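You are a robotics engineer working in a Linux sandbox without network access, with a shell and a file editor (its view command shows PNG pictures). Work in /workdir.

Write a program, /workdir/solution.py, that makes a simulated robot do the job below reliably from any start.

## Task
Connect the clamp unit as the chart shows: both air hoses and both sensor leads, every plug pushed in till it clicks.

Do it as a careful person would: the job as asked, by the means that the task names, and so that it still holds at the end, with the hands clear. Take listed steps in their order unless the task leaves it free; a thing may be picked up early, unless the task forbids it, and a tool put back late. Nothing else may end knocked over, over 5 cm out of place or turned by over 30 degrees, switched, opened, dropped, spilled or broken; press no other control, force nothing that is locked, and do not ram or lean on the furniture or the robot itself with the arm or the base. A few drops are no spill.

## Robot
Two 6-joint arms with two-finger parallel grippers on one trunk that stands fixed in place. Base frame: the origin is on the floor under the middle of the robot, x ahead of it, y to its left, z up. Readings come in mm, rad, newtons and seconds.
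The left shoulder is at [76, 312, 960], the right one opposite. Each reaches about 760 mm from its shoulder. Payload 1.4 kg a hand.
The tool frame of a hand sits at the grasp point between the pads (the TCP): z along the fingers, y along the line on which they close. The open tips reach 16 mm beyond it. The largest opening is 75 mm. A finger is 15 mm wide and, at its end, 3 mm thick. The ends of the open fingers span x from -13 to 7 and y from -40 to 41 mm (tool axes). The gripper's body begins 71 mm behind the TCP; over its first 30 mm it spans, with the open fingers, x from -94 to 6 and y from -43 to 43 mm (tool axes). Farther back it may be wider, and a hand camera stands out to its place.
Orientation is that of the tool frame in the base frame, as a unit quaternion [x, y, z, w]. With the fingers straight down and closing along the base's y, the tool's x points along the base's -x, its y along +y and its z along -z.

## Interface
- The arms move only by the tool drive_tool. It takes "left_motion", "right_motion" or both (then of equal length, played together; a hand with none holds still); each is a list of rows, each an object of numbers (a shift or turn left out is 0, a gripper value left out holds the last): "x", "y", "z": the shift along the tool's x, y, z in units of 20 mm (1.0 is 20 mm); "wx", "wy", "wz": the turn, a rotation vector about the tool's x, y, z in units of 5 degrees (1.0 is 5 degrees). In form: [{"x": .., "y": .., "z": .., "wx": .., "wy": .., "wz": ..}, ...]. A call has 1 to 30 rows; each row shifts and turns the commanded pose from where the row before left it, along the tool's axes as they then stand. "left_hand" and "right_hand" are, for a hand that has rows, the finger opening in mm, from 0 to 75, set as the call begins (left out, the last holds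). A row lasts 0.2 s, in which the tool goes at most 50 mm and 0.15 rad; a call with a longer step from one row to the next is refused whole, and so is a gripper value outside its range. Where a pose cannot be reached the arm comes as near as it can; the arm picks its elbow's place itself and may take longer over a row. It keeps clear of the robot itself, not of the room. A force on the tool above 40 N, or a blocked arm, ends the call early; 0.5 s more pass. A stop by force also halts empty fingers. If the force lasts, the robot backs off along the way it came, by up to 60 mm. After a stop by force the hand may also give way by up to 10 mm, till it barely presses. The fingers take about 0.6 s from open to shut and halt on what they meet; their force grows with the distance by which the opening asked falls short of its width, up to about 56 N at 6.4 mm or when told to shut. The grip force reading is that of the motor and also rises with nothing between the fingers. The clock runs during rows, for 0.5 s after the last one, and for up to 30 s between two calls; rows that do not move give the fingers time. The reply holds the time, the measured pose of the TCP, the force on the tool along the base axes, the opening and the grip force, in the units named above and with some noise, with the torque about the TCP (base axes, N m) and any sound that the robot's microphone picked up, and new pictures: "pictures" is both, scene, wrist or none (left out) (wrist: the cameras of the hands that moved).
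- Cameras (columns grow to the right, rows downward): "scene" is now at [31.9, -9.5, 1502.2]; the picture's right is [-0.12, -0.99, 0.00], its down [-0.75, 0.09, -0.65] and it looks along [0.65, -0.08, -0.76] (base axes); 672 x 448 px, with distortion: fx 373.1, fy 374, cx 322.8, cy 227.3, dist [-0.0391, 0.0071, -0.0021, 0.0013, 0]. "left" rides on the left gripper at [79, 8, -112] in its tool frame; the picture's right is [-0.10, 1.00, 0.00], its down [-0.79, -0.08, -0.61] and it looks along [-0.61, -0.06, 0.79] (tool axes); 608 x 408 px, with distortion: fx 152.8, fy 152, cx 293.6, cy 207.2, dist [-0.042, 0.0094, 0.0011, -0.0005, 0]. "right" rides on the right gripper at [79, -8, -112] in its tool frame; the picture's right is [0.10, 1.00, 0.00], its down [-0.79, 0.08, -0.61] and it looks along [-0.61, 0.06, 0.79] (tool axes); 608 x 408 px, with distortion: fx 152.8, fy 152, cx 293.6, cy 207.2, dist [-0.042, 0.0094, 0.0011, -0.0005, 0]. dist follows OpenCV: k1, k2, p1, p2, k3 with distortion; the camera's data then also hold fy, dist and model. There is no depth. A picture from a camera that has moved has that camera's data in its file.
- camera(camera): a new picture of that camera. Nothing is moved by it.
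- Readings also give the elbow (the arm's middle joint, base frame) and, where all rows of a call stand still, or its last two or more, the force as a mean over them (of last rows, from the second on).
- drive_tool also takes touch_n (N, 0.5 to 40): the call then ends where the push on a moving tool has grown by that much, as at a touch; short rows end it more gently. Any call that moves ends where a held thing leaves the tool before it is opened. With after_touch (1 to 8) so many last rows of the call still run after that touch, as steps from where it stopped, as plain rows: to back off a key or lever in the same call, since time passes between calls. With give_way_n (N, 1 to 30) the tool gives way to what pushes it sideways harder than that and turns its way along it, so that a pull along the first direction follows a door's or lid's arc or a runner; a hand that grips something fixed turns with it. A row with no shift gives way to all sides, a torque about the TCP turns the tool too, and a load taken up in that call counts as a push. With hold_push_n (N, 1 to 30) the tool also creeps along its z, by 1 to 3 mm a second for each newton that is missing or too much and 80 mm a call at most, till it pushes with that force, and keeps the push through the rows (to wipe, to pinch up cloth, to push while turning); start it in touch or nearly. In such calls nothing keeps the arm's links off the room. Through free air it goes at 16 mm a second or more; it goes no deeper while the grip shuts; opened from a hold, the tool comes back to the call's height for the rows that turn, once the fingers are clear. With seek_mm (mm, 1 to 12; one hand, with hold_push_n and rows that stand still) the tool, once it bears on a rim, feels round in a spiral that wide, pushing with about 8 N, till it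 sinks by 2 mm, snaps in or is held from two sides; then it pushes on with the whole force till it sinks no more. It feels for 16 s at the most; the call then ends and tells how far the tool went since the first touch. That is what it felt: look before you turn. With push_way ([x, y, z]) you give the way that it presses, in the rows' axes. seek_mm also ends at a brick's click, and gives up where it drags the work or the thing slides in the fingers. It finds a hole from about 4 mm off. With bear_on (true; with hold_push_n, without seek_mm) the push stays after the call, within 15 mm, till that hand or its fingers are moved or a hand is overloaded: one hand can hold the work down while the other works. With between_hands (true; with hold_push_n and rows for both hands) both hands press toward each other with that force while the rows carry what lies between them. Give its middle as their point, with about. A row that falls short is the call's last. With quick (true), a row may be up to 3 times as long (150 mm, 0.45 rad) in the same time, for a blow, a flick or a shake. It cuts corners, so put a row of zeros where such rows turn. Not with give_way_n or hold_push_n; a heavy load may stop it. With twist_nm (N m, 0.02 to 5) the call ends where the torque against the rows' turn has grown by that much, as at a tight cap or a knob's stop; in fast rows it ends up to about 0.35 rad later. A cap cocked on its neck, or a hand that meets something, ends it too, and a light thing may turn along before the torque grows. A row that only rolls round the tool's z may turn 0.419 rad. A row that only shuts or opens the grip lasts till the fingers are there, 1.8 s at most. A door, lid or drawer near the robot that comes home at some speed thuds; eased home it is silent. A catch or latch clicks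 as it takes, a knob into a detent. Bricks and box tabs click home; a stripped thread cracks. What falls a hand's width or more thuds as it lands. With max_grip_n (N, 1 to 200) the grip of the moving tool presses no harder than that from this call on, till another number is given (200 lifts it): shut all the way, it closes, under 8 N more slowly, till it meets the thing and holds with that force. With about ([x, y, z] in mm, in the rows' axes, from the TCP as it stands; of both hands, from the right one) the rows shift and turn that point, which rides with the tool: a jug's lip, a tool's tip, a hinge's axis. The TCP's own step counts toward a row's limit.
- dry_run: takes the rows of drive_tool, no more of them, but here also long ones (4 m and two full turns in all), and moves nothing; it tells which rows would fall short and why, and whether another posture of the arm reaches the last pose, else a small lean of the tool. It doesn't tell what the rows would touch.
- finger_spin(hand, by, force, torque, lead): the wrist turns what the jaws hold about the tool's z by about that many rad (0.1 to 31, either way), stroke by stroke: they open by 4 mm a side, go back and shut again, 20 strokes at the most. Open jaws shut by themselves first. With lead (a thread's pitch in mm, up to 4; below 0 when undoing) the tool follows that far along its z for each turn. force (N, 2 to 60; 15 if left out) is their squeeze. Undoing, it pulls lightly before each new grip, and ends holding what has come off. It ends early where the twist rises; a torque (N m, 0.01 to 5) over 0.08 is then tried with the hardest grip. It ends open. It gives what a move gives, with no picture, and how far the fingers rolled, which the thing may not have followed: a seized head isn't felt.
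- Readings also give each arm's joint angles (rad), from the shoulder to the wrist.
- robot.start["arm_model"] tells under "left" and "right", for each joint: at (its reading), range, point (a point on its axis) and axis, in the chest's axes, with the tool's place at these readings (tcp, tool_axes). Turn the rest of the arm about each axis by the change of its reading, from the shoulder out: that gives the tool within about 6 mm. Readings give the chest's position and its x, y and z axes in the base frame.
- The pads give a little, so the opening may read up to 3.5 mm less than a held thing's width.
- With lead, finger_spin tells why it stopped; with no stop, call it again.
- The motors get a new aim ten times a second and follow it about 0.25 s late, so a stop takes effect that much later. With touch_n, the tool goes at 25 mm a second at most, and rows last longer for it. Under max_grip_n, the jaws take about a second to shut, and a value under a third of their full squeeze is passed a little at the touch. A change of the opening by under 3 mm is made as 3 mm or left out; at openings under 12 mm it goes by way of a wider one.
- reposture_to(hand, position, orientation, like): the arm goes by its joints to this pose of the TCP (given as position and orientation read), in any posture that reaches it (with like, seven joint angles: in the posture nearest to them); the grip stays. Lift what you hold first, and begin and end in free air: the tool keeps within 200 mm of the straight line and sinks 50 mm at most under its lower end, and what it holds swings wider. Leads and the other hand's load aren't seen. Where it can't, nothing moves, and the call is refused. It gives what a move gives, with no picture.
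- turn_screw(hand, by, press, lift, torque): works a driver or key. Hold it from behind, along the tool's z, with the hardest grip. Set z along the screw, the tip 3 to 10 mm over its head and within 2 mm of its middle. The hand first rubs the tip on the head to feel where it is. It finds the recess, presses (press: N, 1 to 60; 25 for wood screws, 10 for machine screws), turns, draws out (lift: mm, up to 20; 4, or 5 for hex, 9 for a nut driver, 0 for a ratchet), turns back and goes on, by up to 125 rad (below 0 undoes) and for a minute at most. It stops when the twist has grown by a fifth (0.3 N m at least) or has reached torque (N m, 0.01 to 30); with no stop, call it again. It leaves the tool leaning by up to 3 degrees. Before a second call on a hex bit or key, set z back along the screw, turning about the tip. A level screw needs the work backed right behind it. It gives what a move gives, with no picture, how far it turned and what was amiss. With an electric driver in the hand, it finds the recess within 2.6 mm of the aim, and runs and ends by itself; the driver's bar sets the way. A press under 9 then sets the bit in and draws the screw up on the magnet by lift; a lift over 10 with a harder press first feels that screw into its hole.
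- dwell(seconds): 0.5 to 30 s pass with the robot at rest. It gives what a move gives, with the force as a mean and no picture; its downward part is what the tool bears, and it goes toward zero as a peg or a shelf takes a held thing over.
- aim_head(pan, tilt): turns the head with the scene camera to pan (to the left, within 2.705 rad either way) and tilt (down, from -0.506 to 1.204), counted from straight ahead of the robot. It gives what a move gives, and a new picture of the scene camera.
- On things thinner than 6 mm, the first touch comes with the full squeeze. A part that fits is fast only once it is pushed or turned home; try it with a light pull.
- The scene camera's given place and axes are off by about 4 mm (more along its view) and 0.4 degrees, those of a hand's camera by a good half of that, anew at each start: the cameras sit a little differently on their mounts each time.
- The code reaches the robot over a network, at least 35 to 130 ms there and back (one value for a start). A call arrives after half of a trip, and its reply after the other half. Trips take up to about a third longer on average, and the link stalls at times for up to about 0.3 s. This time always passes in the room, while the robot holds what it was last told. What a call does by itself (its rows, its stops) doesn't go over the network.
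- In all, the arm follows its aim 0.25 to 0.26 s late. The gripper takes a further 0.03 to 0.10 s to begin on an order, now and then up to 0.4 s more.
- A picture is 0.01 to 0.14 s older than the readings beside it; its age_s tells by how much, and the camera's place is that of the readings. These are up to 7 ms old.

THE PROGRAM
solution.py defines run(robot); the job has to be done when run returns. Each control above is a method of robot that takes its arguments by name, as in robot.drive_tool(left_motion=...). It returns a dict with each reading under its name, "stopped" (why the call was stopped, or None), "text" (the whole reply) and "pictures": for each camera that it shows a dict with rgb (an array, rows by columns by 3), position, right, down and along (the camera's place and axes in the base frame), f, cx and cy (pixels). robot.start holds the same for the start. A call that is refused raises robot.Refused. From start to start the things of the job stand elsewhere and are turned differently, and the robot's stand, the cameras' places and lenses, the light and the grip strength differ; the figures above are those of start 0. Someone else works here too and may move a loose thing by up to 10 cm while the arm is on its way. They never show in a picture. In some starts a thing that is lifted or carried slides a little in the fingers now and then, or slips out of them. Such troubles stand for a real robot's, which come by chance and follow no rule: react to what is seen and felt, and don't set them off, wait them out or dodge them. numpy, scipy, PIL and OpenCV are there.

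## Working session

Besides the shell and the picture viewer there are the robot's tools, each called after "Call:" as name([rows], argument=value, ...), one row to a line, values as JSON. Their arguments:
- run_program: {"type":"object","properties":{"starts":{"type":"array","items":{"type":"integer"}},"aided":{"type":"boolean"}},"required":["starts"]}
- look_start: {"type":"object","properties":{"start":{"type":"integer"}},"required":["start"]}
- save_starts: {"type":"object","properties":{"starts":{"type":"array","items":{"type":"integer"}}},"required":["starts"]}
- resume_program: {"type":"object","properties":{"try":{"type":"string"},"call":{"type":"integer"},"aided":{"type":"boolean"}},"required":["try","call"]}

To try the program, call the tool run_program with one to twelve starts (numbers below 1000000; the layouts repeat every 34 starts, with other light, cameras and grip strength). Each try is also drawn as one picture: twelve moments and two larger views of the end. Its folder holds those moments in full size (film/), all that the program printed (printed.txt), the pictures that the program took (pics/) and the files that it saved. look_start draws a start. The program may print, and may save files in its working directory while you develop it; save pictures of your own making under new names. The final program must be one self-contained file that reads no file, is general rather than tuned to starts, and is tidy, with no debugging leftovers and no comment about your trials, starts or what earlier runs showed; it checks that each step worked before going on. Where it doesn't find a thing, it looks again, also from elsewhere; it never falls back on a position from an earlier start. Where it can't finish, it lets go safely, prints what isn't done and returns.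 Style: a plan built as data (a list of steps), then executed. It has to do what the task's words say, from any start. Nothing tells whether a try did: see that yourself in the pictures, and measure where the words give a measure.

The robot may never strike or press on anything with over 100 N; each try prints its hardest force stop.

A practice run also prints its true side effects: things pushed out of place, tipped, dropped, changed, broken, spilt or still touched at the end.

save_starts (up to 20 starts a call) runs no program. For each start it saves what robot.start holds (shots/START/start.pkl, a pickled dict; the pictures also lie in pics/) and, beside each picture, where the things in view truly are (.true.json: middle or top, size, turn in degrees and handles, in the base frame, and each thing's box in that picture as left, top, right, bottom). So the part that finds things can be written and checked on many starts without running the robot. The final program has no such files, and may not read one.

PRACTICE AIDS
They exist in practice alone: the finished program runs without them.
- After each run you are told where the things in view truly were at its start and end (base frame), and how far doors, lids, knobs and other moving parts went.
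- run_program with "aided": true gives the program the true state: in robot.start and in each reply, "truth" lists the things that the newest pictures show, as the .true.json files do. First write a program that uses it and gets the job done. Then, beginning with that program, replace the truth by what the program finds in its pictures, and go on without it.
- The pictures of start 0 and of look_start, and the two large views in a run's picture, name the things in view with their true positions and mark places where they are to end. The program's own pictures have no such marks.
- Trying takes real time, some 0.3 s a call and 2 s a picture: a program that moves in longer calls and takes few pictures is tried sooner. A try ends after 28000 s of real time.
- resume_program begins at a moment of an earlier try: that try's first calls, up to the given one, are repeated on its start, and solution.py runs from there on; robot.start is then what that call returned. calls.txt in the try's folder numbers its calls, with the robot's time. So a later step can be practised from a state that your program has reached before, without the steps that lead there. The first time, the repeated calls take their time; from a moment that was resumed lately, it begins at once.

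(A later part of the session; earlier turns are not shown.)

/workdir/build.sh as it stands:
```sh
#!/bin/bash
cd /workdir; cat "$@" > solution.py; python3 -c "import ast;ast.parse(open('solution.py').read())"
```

Call:
run_program(starts=[5,7], aided=true)

```text
start 5: the program ran to its end; ended at 44 s after 26 calls; force stops 0; side effects: cu black b is still touched; picture: runs/017_start5/film.png
truly, at the start (base frame, mm): blue air hose middle [553.0, 425.0, 744.0]; blue hose plug middle [452.0, 401.0, 747.0], turned -55.0 degrees; blue hose plug middle [495.0, 339.0, 747.0], turned -55.0 degrees; black air hose middle [344.0, 190.0, 744.0]; black hose plug middle [362.0, 379.0, 747.0], turned -5.0 degrees; black hose plug middle [327.0, 2.0, 747.0], turned -5.0 degrees; yellow sensor lead middle [318.0, -306.0, 744.0]; yellow sensor plug middle [322.0, -116.0, 747.0], turned -1.0 degrees; yellow sensor plug middle [314.0, -495.0, 747.0], turned -1.0 degrees; green sensor lead middle [631.0, -476.0, 744.0]; green sensor plug middle [530.0, -448.0, 747.0], turned -84.0 degrees; green sensor plug middle [538.0, -524.0, 747.0], turned -84.0 degrees
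truly, at the end (base frame, mm): blue air hose middle [553.0, 425.0, 744.0]; blue hose plug middle [452.0, 401.0, 747.0], turned -55.0 degrees; blue hose plug middle [495.0, 339.0, 747.0], turned -55.0 degrees; black air hose middle [291.0, 92.0, 756.0]; black hose plug middle [305.0, 266.0, 747.0], turned -20.0 degrees; black hose plug middle [399.0, -15.0, 784.0], turned 88.0 degrees; yellow sensor lead middle [318.0, -306.0, 744.0]; yellow sensor plug middle [322.0, -116.0, 747.0], turned -1.0 degrees; yellow sensor plug middle [314.0, -495.0, 747.0], turned -1.0 degrees; green sensor lead middle [631.0, -476.0, 744.0]; green sensor plug middle [530.0, -448.0, 747.0], turned -84.0 degrees; green sensor plug middle [538.0, -524.0, 747.0], turned -84.0 degrees; connection chart middle [754.0, -135.0, 903.0], turned -94.0 degrees

start 7: the program ran to its end; ended at 48 s after 29 calls; force stops 0; side effects: cu black b is still touched; picture: runs/017_start7/film.png
truly, at the start (base frame, mm): blue air hose middle [565.0, 444.0, 744.0]; blue hose plug middle [464.0, 468.0, 747.0], turned -82.0 degrees; blue hose plug middle [475.0, 392.0, 747.0], turned -82.0 degrees; black air hose middle [332.0, 275.0, 744.0]; black hose plug middle [335.0, 465.0, 747.0], turned -1.0 degrees; black hose plug middle [330.0, 86.0, 747.0], turned -1.0 degrees; yellow sensor lead middle [352.0, -205.0, 744.0]; yellow sensor plug middle [381.0, -18.0, 747.0], turned -9.0 degrees; yellow sensor plug middle [322.0, -393.0, 747.0], turned -9.0 degrees; green sensor lead middle [551.0, -463.0, 744.0]; green sensor plug middle [498.0, -373.0, 747.0], turned -128.0 degrees; green sensor plug middle [451.0, -433.0, 747.0], turned -128.0 degrees
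truly, at the end (base frame, mm): blue hose plug middle [464.0, 468.0, 747.0], turned -82.0 degrees; black air hose middle [287.0, 187.0, 757.0]; black hose plug middle [291.0, 361.0, 747.0], turned -17.0 degrees; black hose plug middle [400.0, 83.0, 785.0], turned 89.0 degrees; yellow sensor lead middle [352.0, -205.0, 744.0]; yellow sensor plug middle [381.0, -18.0, 747.0], turned -9.0 degrees; yellow sensor plug middle [322.0, -393.0, 747.0], turned -9.0 degrees; green sensor lead middle [551.0, -463.0, 744.0]; green sensor plug middle [498.0, -373.0, 747.0], turned -128.0 degrees; green sensor plug middle [451.0, -433.0, 747.0], turned -128.0 degrees; connection chart middle [756.0, -25.0, 903.0], turned -87.0 degrees
```

```bash
cd /workdir; ls; ls runs; grep STEP runs/017_start*/dbg.txt; wc -l src/*.py dev/*.py; cat mk.sh
```

```text
build.sh
dev
mk.sh
pics
runs
shots
solution.py
src
start0
tmp
002_start1
004_start5
005_start11
005_start26
005_start33
005_start4
006_start5
007_start5
008_start5
009_start5
010_start4
010_start5
011_start5
012_start5
013_start5
014_start5
015_start5
015_start7
016_start5
016_start7
017_start5
017_start7
runs/017_start5/dbg.txt:STEP 12 -135.5692683964414 86 50 -95 [(array([-98., 448.,   7.]), -5.0), (array([-136.,   75.,   46.]), -5.0)] 55
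runs/017_start5/dbg.txt:STEP 14 -42 60 50 -95 [(array([-96., 417.,   7.]), 16.0), (array([-42.,  49.,  50.]), -4.0)] 63
runs/017_start5/dbg.txt:STEP 16 -42 60 50 -66 [(array([-95., 422.,   7.]), 2.0), (array([-42.,  52.,  44.]), 21.0)] 70
runs/017_start5/dbg.txt:STEP 18 -42 60 50 -43 [(array([-99., 406.,   7.]), -8.0), (array([-38.,  54.,  43.]), 44.0)] 77
runs/017_start5/dbg.txt:STEP 20 -42 60 50 -19 [(array([-124.,  371.,    7.]), -13.0), (array([-34.,  54.,  49.]), 71.0)] 84
runs/017_start5/dbg.txt:STEP 22 -42 60 50 0 [(array([-152.,  341.,    7.]), -12.0), (array([-33.,  56.,  49.]), 90.0)] 91
runs/017_start5/dbg.txt:STEP 24 -55 60 50 0 [(array([-153.,  341.,    7.]), -16.0), (array([-49.,  58.,  43.]), 88.0)] 95
runs/017_start5/dbg.txt:STEP 26 -70 60 50 0 [(array([-155.,  341.,    7.]), -20.0), (array([-64.,  60.,  44.]), 88.0)] 100
runs/017_start7/dbg.txt:STEP 15 -132.98291782508426 71 50 -90 [(array([-134.,  435.,    7.]), -1.0), (array([-139.,   60.,   46.]), -2.0)] 62
runs/017_start7/dbg.txt:STEP 17 -42 60 50 -90 [(array([-131.,  412.,    7.]), 19.0), (array([-47.,  50.,  46.]), -2.0)] 70
runs/017_start7/dbg.txt:STEP 19 -42 60 50 -63 [(array([-130.,  416.,    7.]), 6.0), (array([-46.,  53.,  44.]), 24.0)] 78
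runs/017_start7/dbg.txt:STEP 21 -42 60 50 -40 [(array([-132.,  401.,    7.]), -4.0), (array([-44.,  55.,  44.]), 46.0)] 85
runs/017_start7/dbg.txt:STEP 23 -42 60 50 -18 [(array([-152.,  368.,    7.]), -8.0), (array([-36.,  56.,  49.]), 73.0)] 92
runs/017_start7/dbg.txt:STEP 25 -42 60 50 0 [(array([-175.,  340.,    7.]), -7.0), (array([-35.,  59.,  50.]), 92.0)] 98
runs/017_start7/dbg.txt:STEP 27 -55 60 50 0 [(array([-177.,  339.,    7.]), -12.0), (array([-52.,  60.,  45.]), 89.0)] 102
runs/017_start7/dbg.txt:STEP 29 -70 60 50 0 [(array([-178.,  339.,    7.]), -17.0), (array([-67.,  62.,  45.]), 89.0)] 106
   128 src/p1_geometry.py
   233 src/p2_unit.py
   199 src/p3_plugs.py
   250 src/p4_arm.py
   120 src/p5_plan.py
   281 src/p6_job.py
    50 dev/ba0.py
    41 dev/base0.py
     8 dev/camio.py
    22 dev/cols.py
    30 dev/dbg.py
    18 dev/finger.py
    36 dev/finger2.py
    19 dev/gp.py
    25 dev/kin.py
     9 dev/layouts.py
    32 dev/learn.py
     6 dev/lg.py
    60 dev/refine.py
    41 dev/replay.py
    18 dev/sheet.py
    29 dev/stiff.py
    22 dev/t_hand.py
    15 dev/t_head.py
    25 dev/t_plan.py
    28 dev/t_track.py
    66 dev/trk0.py
    30 dev/x1.py
    55 dev/x2.py
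    27 dev/x3.py
    39 dev/x4.py
    18 dev/x5.py
    14 dev/zoom.py
  1994 total
#!/bin/bash
cd /workdir; ./build.sh src/p[1-6]*.py dev/dbg.py "$@"
```

```bash
cd /workdir; cat src/p1_geometry.py src/p2_unit.py
```

```text
"""Connects the clamp unit: two air hoses and two sensor leads, each plug pushed in till it clicks.

Lengths are in mm and angles in rad. Poses are 4 x 4 matrices.
"""
from collections import namedtuple

import cv2
import numpy as np
from scipy.ndimage import map_coordinates
from scipy.spatial.transform import Rotation

BENCH_Z = 740.0
DEG = np.pi / 180
EX, EY, EZ = np.eye(3)


# ---------------------------------------------------------------- geometry

def turn(vector):
    return Rotation.from_rotvec(vector).as_matrix()


def turn_vector(rotation):
    return Rotation.from_matrix(rotation).as_rotvec()


def pose(position=(0, 0, 0), rotation=np.eye(3)):
    m = np.eye(4)
    m[:3, :3], m[:3, 3] = rotation, position
    return m


def inverse(m):
    return pose(-m[:3, :3].T @ m[:3, 3], m[:3, :3].T)


def carry(m, points):
    return np.asarray(points, float) @ m[:3, :3].T + m[:3, 3]


def nudged(m, step):
    """The pose shifted by step[:3] and turned about its own origin by step[3:], in outer axes."""
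    return pose(m[:3, 3] + step[:3], turn(step[3:]) @ m[:3, :3])


def gap(start, end):
    """The step that nudges start into end."""
    return np.r_[end[:3, 3] - start[:3, 3], turn_vector(end[:3, :3] @ start[:3, :3].T)]


def norm(v):
    return np.linalg.norm(v, axis=-1)


def unit_vector(v):
    return v / np.maximum(norm(v), 1e-9)[..., None]


def wrap(angle):
    return (angle + np.pi) % (2 * np.pi) - np.pi


def level(heading):
    return np.array([np.cos(heading), np.sin(heading), 0.0])


def heading_of(v):
    return float(np.arctan2(v[1], v[0]))


class View:
    """A picture with its lens and the camera's pose, which a fit may later correct."""

    def __init__(self, picture):
        self.rgb = cv2.GaussianBlur(picture["rgb"].astype(np.float32), (0, 0), 0.6)
        self.size = np.array(self.rgb.shape[1::-1])
        self.focal = np.array([picture["f"], picture.get("fy", picture["f"])])
        self.centre = np.array([picture["cx"], picture["cy"]])
        self.dist = np.asarray(picture.get("dist", np.zeros(5)), float)
        u, _, v = np.linalg.svd(np.array([picture["right"], picture["down"], picture["along"]]).T)
        self.given = pose(picture["position"], u @ v)
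        self.pose = self.given
        self.hidden = np.zeros(self.rgb.shape[:2], np.uint8)
        self.stained = {}

    def distort(self, xy):
        k1, k2, p1, p2, k3 = self.dist
        x, y = xy[..., 0], xy[..., 1]
        r = np.minimum(x * x + y * y, 7)
        g = 1 + r * (k1 + r * (k2 + r * k3))
        return np.stack([x * g + 2 * p1 * x * y + p2 * (r + 2 * x * x),
                         y * g + p1 * (r + 2 * y * y) + 2 * p2 * x * y], -1)

    def project(self, points, camera=None):
        camera = self.pose if camera is None else camera
        local = (points - camera[:3, 3]) @ camera[:3, :3]
        xy = np.clip(local[..., :2] / np.maximum(local[..., 2:], 1.0), -8, 8)
        return self.distort(xy) * self.focal + self.centre

    def rays(self, pixels, camera=None):
        camera = self.pose if camera is None else camera
        target = (pixels - self.centre) / self.focal
        xy = target.copy()
        for _ in range(8):
            xy += target - self.distort(xy)
        return np.concatenate([xy, np.ones_like(xy[..., :1])], -1) @ camera[:3, :3].T

    def colours(self, pixels, image=None):
        image = self.rgb if image is None else image
        at = [pixels[..., 1], pixels[..., 0]]
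        return np.stack([map_coordinates(image[..., c], at, order=1, mode="nearest")
                         for c in range(image.shape[2])], -1)

    def stains(self, lead, distance):
        if lead not in self.stained:
            self.stained[lead] = stains(self, lead, distance)
        return self.stained[lead]

    def shows(self, pixels):
        inside = ((pixels > 2) & (pixels < self.size - 3)).all(-1)
        at = np.clip(np.rint(pixels), 0, self.size - 1).astype(int)
        return inside & (self.hidden[at[..., 1], at[..., 0]] == 0)

    def hide(self, points, camera, margin=2):
        """Marks the outline of a convex body as hidden."""
        mask = np.zeros_like(self.hidden)
        cv2.fillConvexPoly(mask, cv2.convexHull(np.rint(self.project(points, camera)).astype(np.int32)), 1)
        self.hidden |= cv2.dilate(mask, np.ones((2 * margin + 1,) * 2, np.uint8))


# ---------------------------------------------------------------- the clamp unit
# Its frame: x into the sockets from the plate's front edge, y to the left from the plate's
# middle, z up from the bench. Colours are in per cent of the bench's colour.

LABEL = (68, 66, 60)
PARTS = [  # x, y and z ranges; the colour of the front; the colour of the top
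    ((0, 105, -324.7, 324.7, 0, 11), (46, 45, 47), (56, 55, 56)),
    ((6.6, 71.4, 200.5, 299.4, 12.5, 86), (80, 79, 78), (72, 72, 76)),
    ((17.3, 62, 209.3, 291.2, 85.5, 105.5), (22, 33, 53), (46, 71, 113)),
    ((6.5, 53, 118, 151.8, 11.8, 83.4), (20, 19, 19), (48, 48, 49)),
    ((6.5, 53, 42.8, 76.7, 11.8, 83.4), (20, 19, 19), (48, 48, 49)),
    ((15.4, 56, -42.5, 39.5, 12.5, 98.8), (36, 36, 34), (79, 77, 78)),
    ((6.1, 14.7, -31.5, 11.5, 30.2, 83.6), (62, 61, 32), (95, 93, 50)),
    ((6.5, 53, -131.2, -84.1, 11.8, 91.6), (17, 16, 16), (26, 25, 25)),
    ((22.8, 46.4, -133.3, -6.4, 105.1, 120.8), (56, 29, 14), (123, 72, 45)),
    ((6.1, 41.6, -300.4, -159.6, 11, 82.7), (63, 54, 18), (138, 117, 30)),
    ((6, 6.5, 117.6, 152.3, 64.8, 80.7), LABEL, LABEL),
    ((6, 6.5, 42.4, 77.4, 64.8, 80.7), LABEL, LABEL),
    ((5.6, 6.1, -29.5, 9.4, 65.2, 80.2), LABEL, LABEL),
    ((6, 6.5, -122.8, -87.4, 64.8, 81.2), LABEL, LABEL),
    ((5.6, 6.1, -202.3, -167.7, 64.7, 82.6), LABEL, LABEL),
    ((5.6, 6.1, -247.3, -212.7, 64.7, 82.6), LABEL, LABEL),
    ((5.6, 6.1, -292.3, -257.7, 64.7, 82.6), LABEL, LABEL),
]
AIR_PORT = (3.95, (24, 24, 24), (66, 53, 30))  # the hole's radius and colour, the ring's colour
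SENSOR_PORT = (5.05, (24, 24, 24), (75, 75, 73))
SOCKETS = {
    "2": ((1.5, 275, 49.7), AIR_PORT),
    "4": ((1.5, 225, 49.7), AIR_PORT),
    "SHUT": ((1.5, 135, 49.7), AIR_PORT),
    "OPEN": ((1.5, 60, 49.7), AIR_PORT),
    "SWITCH": ((1.5, -10, 49.7), SENSOR_PORT),
    "PART": ((1.5, -105, 49.7), SENSOR_PORT),
    "X1": ((1.5, -185, 49.7), SENSOR_PORT),
    "X2": ((1.5, -230, 49.7), SENSOR_PORT),
    "X3": ((1.5, -275, 49.7), SENSOR_PORT),
}
BOXES = np.array([part[0] for part in PARTS], float)
FACE_COLOURS = np.array([[front, np.multiply(front, 0.85), top] for _, front, top in PARTS]
                        + [[(95, 95, 95)] * 3]) / 100


def box_edges():
    """Points along the edges of the unit's parts, with the edges' directions."""
    points, tangents = [], []
    for box in BOXES.reshape(-1, 3, 2):
        for axis in range(3):
            length = box[axis, 1] - box[axis, 0]
            if length < 8:
                continue
            count = max(1, int((length - 6) / (6 if length < 200 else 10)))
            a, b = [k for k in range(3) if k != axis]
            for i in range(1 if box[0, 1] - box[0, 0] < 1 else 2):
                for j in range(2):
                    p = np.zeros((count, 3))
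                    p[:, axis] = box[axis, 0] + 3 + (np.arange(count) + 0.5) / count * (length - 6)
                    p[:, a], p[:, b] = box[a, i], box[b, j]
                    points.append(p)
                    tangents.append(np.tile(np.eye(3)[axis], (count, 1)))
    return np.vstack(points), np.vstack(tangents)


def hole_edges():
    """Points round the sockets' holes, their tangents, and the colours within and without."""
    angles = np.arange(12) * np.pi / 6
    outward = np.c_[0 * angles, np.cos(angles), np.sin(angles)]
    points = np.vstack([centre + port[0] * outward for centre, port in SOCKETS.values()])
    colours = np.repeat([port[1:] for _, port in SOCKETS.values()], len(angles), axis=0) / 100
    return points, np.tile(np.cross(EX, outward), (len(SOCKETS), 1)), colours


BOX_EDGES, HOLE_EDGES = box_edges(), hole_edges()


def cast(origin, rays):
    """For each ray: the part that it meets (-1 for none), the face's axis and the ray's multiple."""
    rays = np.where(np.abs(rays) < 1e-9, 1e-9, rays)[:, None]
    low, high = (BOXES[:, 0::2] - origin) / rays, (BOXES[:, 1::2] - origin) / rays
    entries = np.minimum(low, high)
    near = entries.max(2)
    near = np.where((near < np.maximum(low, high).min(2)) & (near > 0), near, np.inf)
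    part, row = near.argmin(1), np.arange(len(rays))
    return np.where(np.isfinite(near[row, part]), part, -1), entries[row, part].argmax(1), near[row, part]


def in_sight(origin, points):
    return cast(origin, points - origin)[2] > 1 - 1.5 / norm(points - origin)


def unit_edges(view, camera):
    """The edges that the camera should see: points, normals in the picture, colours on both sides."""
    points = np.vstack([BOX_EDGES[0], HOLE_EDGES[0]])
    tangents = np.vstack([BOX_EDGES[1], HOLE_EDGES[1]])
    pixels = view.project(points, camera)
    along = view.project(points + tangents, camera) - pixels
    normals = unit_vector(along)[:, ::-1] * [1, -1]
    sides = []
    for side in (-1.5, 1.5):
        part, axis, _ = cast(camera[:3, 3], view.rays(pixels + side * normals, camera))
        sides.append(FACE_COLOURS[part, axis])
    sides = np.stack(sides, 1)
    holes = np.arange(len(points)) >= len(BOX_EDGES[0])
    sides[holes] = HOLE_EDGES[2]
    keep = (view.shows(pixels) & in_sight(camera[:3, 3], points) & (norm(along) > 0.12)
            & ((points - camera[:3, 3]) @ camera[:3, 2] > 40) & (norm(sides[:, 1] - sides[:, 0]) > 0.25))
    return points[keep], normals[keep], sides[keep], holes[keep]


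def edge_scores(view, pixels, normals, sides, reach):
    """How much each place along each normal looks like the edge that is expected there."""
    offsets = np.arange(-reach - 1.5, reach + 1.75, 0.5)
    line = pixels[:, None] + offsets[:, None] * normals[:, None]
    beside = (normals[:, ::-1] * [0.7, -0.7])[:, None]
    seen = (view.colours(line + beside) + view.colours(line - beside)) / 2
    step = sides[:, 1] - sides[:, 0]
    contrast = norm(step)[:, None]
    tone = np.einsum("nsc,nc->ns", seen, step) / contrast ** 2
    slope = tone[:, 5:-1] - tone[:, 1:-5]
    misfit = (norm(seen[:, :-6] - sides[:, :1]) + norm(seen[:, 6:] - sides[:, 1:])) / (contrast + 0.3)
    score = np.clip(slope, 0, 0.7) / 0.7 * np.exp(-0.5 * (misfit / 0.8) ** 2)
    return offsets[3:-3], score * view.shows(line[:, 3:-3]), slope


def edge_peaks(offsets, score, slope):
    """The best edge along each normal, to a fraction of a pixel, and its score."""
    middle = slope[:, 1:-1]
    peaks = (middle >= slope[:, :-2]) & (middle >= slope[:, 2:])
    ranked = peaks * score[:, 1:-1] * np.exp(-0.5 * (offsets[1:-1] / offsets[-1]) ** 2)
    row, best = np.arange(len(score)), ranked.argmax(1) + 1
    a, b, c = slope[row, best - 1], slope[row, best], slope[row, best + 1]
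    shift = np.clip(0.5 * (a - c) / np.minimum(a - 2 * b + c, -1e-6), -0.5, 0.5)
    return offsets[best] + 0.5 * shift, score[row, best] * peaks[row, best - 1]


def balance(view, camera):
    """Scales the picture's colours so that the bench in front of the unit is white 1."""
    grid = np.stack(np.meshgrid(np.arange(-130, -20, 10), np.arange(-400, 401, 15), 0), -1).reshape(-1, 3)
    pixels = view.project(grid, camera)
    seen = view.shows(pixels) & ((grid - camera[:3, 3]) @ camera[:3, 2] > 40)
    colours = view.colours(pixels[seen]) if seen.sum() > 20 else view.rgb[:len(view.rgb) // 3].reshape(-1, 3)
    light = colours.sum(1)
    view.rgb /= np.median(colours[light >= np.percentile(light, 35)], 0)


def best_shift(view, camera, reach):
    """The camera turned so that the unit's edges, shifted as a whole, fall on those in the picture."""
    points, normals, sides, _ = unit_edges(view, camera)
    if len(points) < 30:
        return camera
    pixels = view.project(points, camera)
    offsets, score, _ = edge_scores(view, pixels, normals, sides, 1.5 * reach)
    score = cv2.dilate(score.astype(np.float32), np.ones((1, 5), np.uint8))
    arms = points - camera[:3, 3]
    rates = np.stack([((view.project(points - np.cross(axis, arms) * 0.01, camera) - pixels) * normals).sum(1) * 100
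                      for axis in camera[:3, :3].T], 1)
    across = np.arange(-reach, reach + 0.1, 1.5) / view.focal[0]
    turns = np.stack(np.meshgrid(across, across, across[::2]), -1).reshape(-1, 3)
    index = np.clip(np.rint((turns @ rates.T - offsets[0]) * 2).astype(int), 0, len(offsets) - 1)
    total = score[np.arange(len(points)), index].sum(1)
    return nudged(camera, np.r_[0, 0, 0, camera[:3, :3] @ turns[total.argmax()]])


def fit_camera(view, guess, doubt, reach):
    """Finds the camera's pose in the unit's frame from the unit's edges.

    doubt is the covariance of the guess. Gives the pose, its covariance and the share of the
    expected edges that were found.
    """
    camera = best_shift(view, guess, reach) if reach > 4 else guess
    prior = np.linalg.inv(doubt)
    probes = np.diag([0.1, 0.1, 0.1, 0.001, 0.001, 0.001])
    for span, slack in ((5, 2.0), (4, 1.2), (3, 0.8), (2.5, 0.5), (2.5, 0.4)):
        points, normals, sides, holes = unit_edges(view, camera)
        if len(points) < 30:
            return guess, doubt, 0.0
        pixels = view.project(points, camera)
        found, score = edge_peaks(*edge_scores(view, pixels, normals, sides, span))
        rates = np.stack([((view.project(points, nudged(camera, p)) - pixels) * normals).sum(1) / p.sum()
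                          for p in probes], 1)
        step = np.zeros(6)
        for _ in range(6):
            miss = found - rates @ step
            weight = (score > 0.15) * score * (1 + 2 * holes) / (1 + (miss / slack) ** 2) ** 2
            information = rates.T @ (rates * weight[:, None]) + prior
            step = np.linalg.solve(information, rates.T @ (weight * found) + prior @ gap(camera, guess))
        camera = nudged(camera, step)
    return camera, np.linalg.inv(information), float(np.mean((score > 0.15) & (np.abs(miss) < 0.8)))


def spread(mm, degrees):
    return np.diag([mm ** 2] * 3 + [(degrees * DEG) ** 2] * 3)


def rough_unit(view):
    """The unit's pose in the base frame from the colours of its parts in a head picture."""
    rgb = view.rgb / np.median(view.rgb.reshape(-1, 3), 0)
    tint = rgb / (rgb.sum(2, keepdims=True) + 0.15)
    tint -= tint.mean(2, keepdims=True)
    points, tints = [], []
    for (x0, x1, y0, y1, _, z1), _, top in PARTS:
        if np.ptp(top) > 60:
            grid = np.stack(np.meshgrid(np.linspace(x0 + 5, x1 - 5, 3), np.linspace(y0 + 5, y1 - 5, 7), z1), -1)
            points.append(grid.reshape(-1, 3))
            tints += [unit_vector(np.subtract(top, np.mean(top)))] * len(points[-1])
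    points = np.vstack(points)
    places = np.stack(np.meshgrid(np.arange(300, 760, 8), np.arange(-320, 320, 8), BENCH_Z), -1).reshape(-1, 3)
    best = (-1.0, None)
    for yaw in np.arange(-30, 30.1, 2) * DEG:
        pixels = view.project(places[:, None] + points @ turn(yaw * EZ).T)
        at = np.clip(np.rint(pixels), 0, view.size - 1).astype(int)
        match = np.einsum("pnc,nc->pn", tint[at[..., 1], at[..., 0]], tints).clip(-0.15, 0.15).mean(1)
        if match.max() > best[0]:
            best = (match.max(), pose(places[match.argmax()], turn(yaw * EZ)))
    return best[1]


def find_unit(view):
    """The unit's pose in the base frame, or None. The view's pose goes into the unit's frame."""
    unit = rough_unit(view)
    camera = inverse(unit) @ view.given
    balance(view, camera)
    camera, _, share = fit_camera(view, camera, spread(30, 2), 6)
    if share < 0.4:
        return None
    centre = view.given @ inverse(camera)
    yaw = heading_of(centre[:3, 0])
    eye = view.given[:3, 3]
    place = eye + (centre[:3, 3] - eye) * (BENCH_Z - eye[2]) / (centre[2, 3] - eye[2])
    unit = pose(place, turn(yaw * EZ))
    view.pose = fit_camera(view, inverse(unit) @ view.given, spread(5, 0.5), 3)[0]
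    return unit
```

```bash
cd /workdir; cat src/p3_plugs.py
```

```text
# ---------------------------------------------------------------- the plugs
# A plug's frame: x toward its tip, the origin in the middle of its coloured body.

Lead = namedtuple("Lead", "name colour air sockets")
BLACK = Lead("black hose", (0.25, 0.25, 0.25), True, ("OPEN", "2"))
YELLOW = Lead("yellow lead", (1.05, 0.92, 0.28), False, ("SWITCH", "X2"))
BLUE = Lead("blue hose", (0.25, 0.42, 0.95), True, ("4", "SHUT"))
GREEN = Lead("green lead", (0.25, 0.68, 0.33), False, ("X3", "PART"))
BRASS = (0.68, 0.57, 0.33)
TIP = 33.0
PLUG_RADIUS = 7.2
PIN_LENGTH = 13.0
BENCH = (-184, 330, -605, 605)  # the x and y ranges of its top
CHART = (130, 330, -300, 300, 0, 400)
LYING = np.array([10, 10, 0.8, 2 * DEG, 20 * DEG])  # doubt in a plug's x, y, z, pitch and heading


def lying_at(place, heading):
    return pose([place[0], place[1], PLUG_RADIUS], turn(heading * EZ))


def plug_pieces(lead):
    """The convex pieces of a plug, from the tip backward: their points, and which stain they show."""
    angles = np.arange(12) * np.pi / 6
    pin, cable = (3.5, 2.6) if lead.air else (4.5, 2.0)
    metal = (0.0, float(lead.air))
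    pieces = [([(0, pin - 1.5), (2, pin), (13, pin)], metal),
              ([(13, PLUG_RADIUS), (23, PLUG_RADIUS)], metal),
              ([(23, PLUG_RADIUS), (44.5, PLUG_RADIUS), (48, 4)], (1.0, 0.0)),
              ([(48, 4), (57, 3.5)], (1.0, 0.0)),
              ([(57, cable), (72, cable)], (1.0, 0.0))]
    return [(np.vstack([np.c_[0 * angles + TIP - back, r * np.cos(angles), r * np.sin(angles)] for back, r in rings]),
             np.array(stain)) for rings, stain in pieces]


def hue_share(rgb, colour):
    """How much of this colour's hue each pixel holds."""
    hue = np.subtract(colour, np.mean(colour))
    chroma = rgb - rgb.mean(-1, keepdims=True)
    along = chroma @ unit_vector(hue)
    return ((along - 0.7 * norm(chroma - along[..., None] * unit_vector(hue)) - 0.005) / norm(hue)).astype(np.float32)


def stains(view, lead, distance):
    """Per pixel, from 0 to 1, how much it looks like the lead and like brass, for a plug about that far off."""
    def disc(radius):
        size = int(radius * view.focal[0] / distance) * 2 + 3
        return cv2.getStructuringElement(cv2.MORPH_ELLIPSE, (size, size))

    def stain(colour, least):
        share = hue_share(view.rgb, colour)
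        peak = cv2.GaussianBlur(cv2.dilate(share, disc(3)), (0, 0), 1)
        return np.clip(share / np.maximum(0.75 * peak, least), 0, 1)

    brass = stain(BRASS, 0.3) * lead.air
    if lead is not BLACK:
        return np.dstack([stain(lead.colour, np.clip(distance / 1200, 0.22, 0.5)), brass])
    light = view.rgb.max(2)
    dark = np.clip((0.8 - light / np.maximum(cv2.morphologyEx(light, cv2.MORPH_CLOSE, disc(13)), 0.05)) / 0.4, 0, 1)
    return np.dstack([dark * np.clip(1.3 - 4 * np.ptp(view.rgb, axis=2) / (light + 0.3), 0, 1), brass])


def on_bench(points, margin=0.0):
    x, y = points[..., 0], points[..., 1]
    return (x > BENCH[0] + margin) & (x < BENCH[1] - margin) & (y > BENCH[2] + margin) & (y < BENCH[3] - margin)


def at_height(view, pixels, height):
    """Where the pixels' rays come down to that height."""
    rays, eye = view.rays(pixels), view.pose[:3, 3]
    return eye + rays * ((height - eye[2]) / np.minimum(rays[..., 2], -1e-3))[..., None]


class Patch:
    """The pixels round a plug in one view, for comparing with the plug's model."""

    def __init__(self, view, lead, plug, margin):
        self.view, self.pieces = view, plug_pieces(lead)
        eye = view.pose[:3, 3]
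        distance = norm(plug[:3, 3] - eye)
        outline = view.project(carry(plug, np.vstack([points for points, _ in self.pieces])))
        mask = np.zeros_like(view.hidden)
        cv2.fillConvexPoly(mask, cv2.convexHull(np.rint(outline).astype(np.int32)), 1)
        size = int(margin * view.focal[0] / distance + 2) * 2 + 1
        self.pixels = np.argwhere(cv2.dilate(mask, np.ones((size, size), np.uint8)))[:, ::-1]
        self.seen = view.stains(lead, distance)[self.pixels[:, 1], self.pixels[:, 0]]
        rays = view.rays(self.pixels.astype(float))
        part, axis, depth = cast(eye, rays)
        behind = FACE_COLOURS[part, axis]
        clear = view.shows(self.pixels) & (depth * norm(rays) > distance - 10)
        plain = (part < 0) & on_bench(at_height(view, self.pixels.astype(float), 0), 3)
        alike = ~plain if lead is BLACK else hue_share(behind, lead.colour) > 0.2
        self.weight = np.c_[clear & ~alike, clear & (hue_share(behind, BRASS) < 0.2) & lead.air].astype(float)
        self.weight[self.outside(carry(plug, [(TIP - back, y, z) for back, r in ((64, 5), (95, 22))
                                              for y in (-r, r) for z in (-r, r)])) < 0] = 0

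    def outside(self, points):
        """How many pixels each pixel lies outside the outline of a convex body."""
        hull = cv2.convexHull(self.view.project(points).astype(np.float32))[:, 0]
        normals = unit_vector(np.roll(hull, -1, 0) - hull)[:, ::-1] * [1, -1]
        return (self.pixels @ normals.T - (hull * normals).sum(1)).max(1)

    def drawn(self, plug):
        image = np.zeros_like(self.seen)
        eye = carry(inverse(plug), self.view.pose[:3, 3])[0]
        for points, stain in sorted(self.pieces, key=lambda piece: -abs(piece[0][:, 0].mean() - eye)):
            cover = 0.5 - 0.5 * np.tanh(self.outside(carry(plug, points)) / 1.2)
            image += cover[:, None] * (stain - image)
        return image

    def misfit(self, plug):
        return ((self.drawn(plug) - self.seen) * self.weight).ravel()

    def match(self, plug):
        """From 0 to 1: how well the picture shows a plug there."""
        drawn = self.drawn(plug)
        weight = self.weight * (self.outside(carry(plug, np.vstack([p for p, _ in self.pieces]))) < 2)[:, None]
        shared, due = (weight * drawn * self.seen).sum(0), (weight * drawn ** 2).sum(0)
        shape = 2 * shared[0] / (due[0] + (weight * self.seen ** 2).sum(0)[0] + 0.05 * (drawn[:, 0] ** 2).sum() + 1)
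        return shape * min(1.0, (shared[1] + 2) / (0.4 * due[1] + 2))


def has_cable(view, lead, plug):
    """Whether the lead's colour goes on behind the plug, as far as the view can tell."""
    image = view.stains(lead, norm(plug[:3, 3] - view.pose[:3, 3]))
    arc = np.array([level(angle) for angle in np.arange(-45, 46, 3) * DEG])
    for length in (20, 35):
        points = carry(plug, (-24, 0, -3) - length * arc)
        pixels = view.project(points)
        if view.shows(pixels).all() and in_sight(view.pose[:3, 3], points).all() and view.colours(pixels, image)[:, 0].max() < 0.12:
            return False
    return True


def fit_plug(views, lead, guess, doubt):
    """The plug's pose that fits the views best, and how well it matches the last of them."""
    def moved(step):
        step = step * doubt
        return guess @ pose(step[:3], turn(np.r_[0, step[3:]]))

    step = np.zeros(5)
    for margin in (6, 3):
        patches = [Patch(view, lead, moved(step), margin) for view in views]

        def misfit(s):
            return np.concatenate([patch.misfit(moved(s)) / 0.6 for patch in patches] + [s])

        for _ in range(5):
            now = misfit(step)
            probes = np.diag([0.1, 0.1, 0.1, 0.005, 0.005] / doubt)
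            rates = np.stack([(misfit(step + probe) - now) / probe.sum() for probe in probes], 1)
            change = np.linalg.solve(rates.T @ rates, -rates.T @ now)
            step = step + change
            if np.all(np.abs(change) < probes.diagonal()):
                break
    return moved(step), patches[-1].match(moved(step))


def plug_candidates(view, lead, near, radius, count):
    """Rough poses of what may be the lead's plugs lying on the bench within the radius."""
    eye = view.pose[:3, 3]
    image = view.stains(lead, norm(near - eye))
    pixels = np.argwhere((image[..., 0] > 0.45) & (view.hidden == 0))[:, ::-1].astype(float)
    places = at_height(view, pixels, PLUG_RADIUS)
    places = places[on_bench(places, -15) & (norm(places - near) < radius)]
    places = places[np.unique(np.rint(places[:, :2] / 2.5), axis=0, return_index=True)[1]]
    places = places[in_sight(eye, places) & ~((places[:, 0] > CHART[0]) & (np.abs(places[:, 1]) < CHART[3]))]
    if not len(places):
        return []
    probes = np.array([(x, y, 0, 1 / 12) for x in (7, 2, -3, -8) for y in (-4.5, 0, 4.5)]  # x, y, stain, weight
                      + [(x, 0, 0, 0.1) for x in (-18, -24, -32)]
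                      + [(x, y, 0, -0.12) for x, r in ((5, 12), (-7, 12), (-26, 9)) for y in (-r, r)]
                      + [(x, 0, 0, -0.2) for x in (19, 27)]
                      + [(x, y, 1, 0.15) for x, y in ((16, -3), (16, 3), (24, 0))])
    headings = np.arange(30) * np.pi / 15
    scores = []
    for heading in headings:
        across = unit_vector(np.cross(places - eye, level(heading)))[:, None]
        points = places[:, None] + probes[:, :1] * level(heading) + probes[:, 1:2] * across
        seen = view.colours(view.project(points), image)
        scores.append(seen[:, np.arange(len(probes)), probes[:, 2].astype(int)] @ probes[:, 3])
    scores, found = np.array(scores), []
    while len(found) < count and scores.max() > 0.3:
        h, p = np.unravel_index(scores.argmax(), scores.shape)
        found.append(lying_at(places[p], headings[h]))
        scores[np.ix_(np.abs(wrap(headings - headings[h])) < 1, norm(places - places[p]) < 16)] = 0
    return found


def find_plugs(view, lead, near=np.zeros(3), radius=1000.0, count=8):
    """The plugs of the lead that lie in view, best first, each with its match."""
    fits = [fit_plug([view], lead, guess, LYING) for guess in plug_candidates(view, lead, near, radius, count)]
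    plugs = []
    for plug, match in sorted(fits, key=lambda fit: -fit[1]):
        if has_cable(view, lead, plug) and all(norm(plug[:3, 3] - other[:3, 3]) > 14 for other, _ in plugs):
            plugs.append((plug, match))
    return plugs
```

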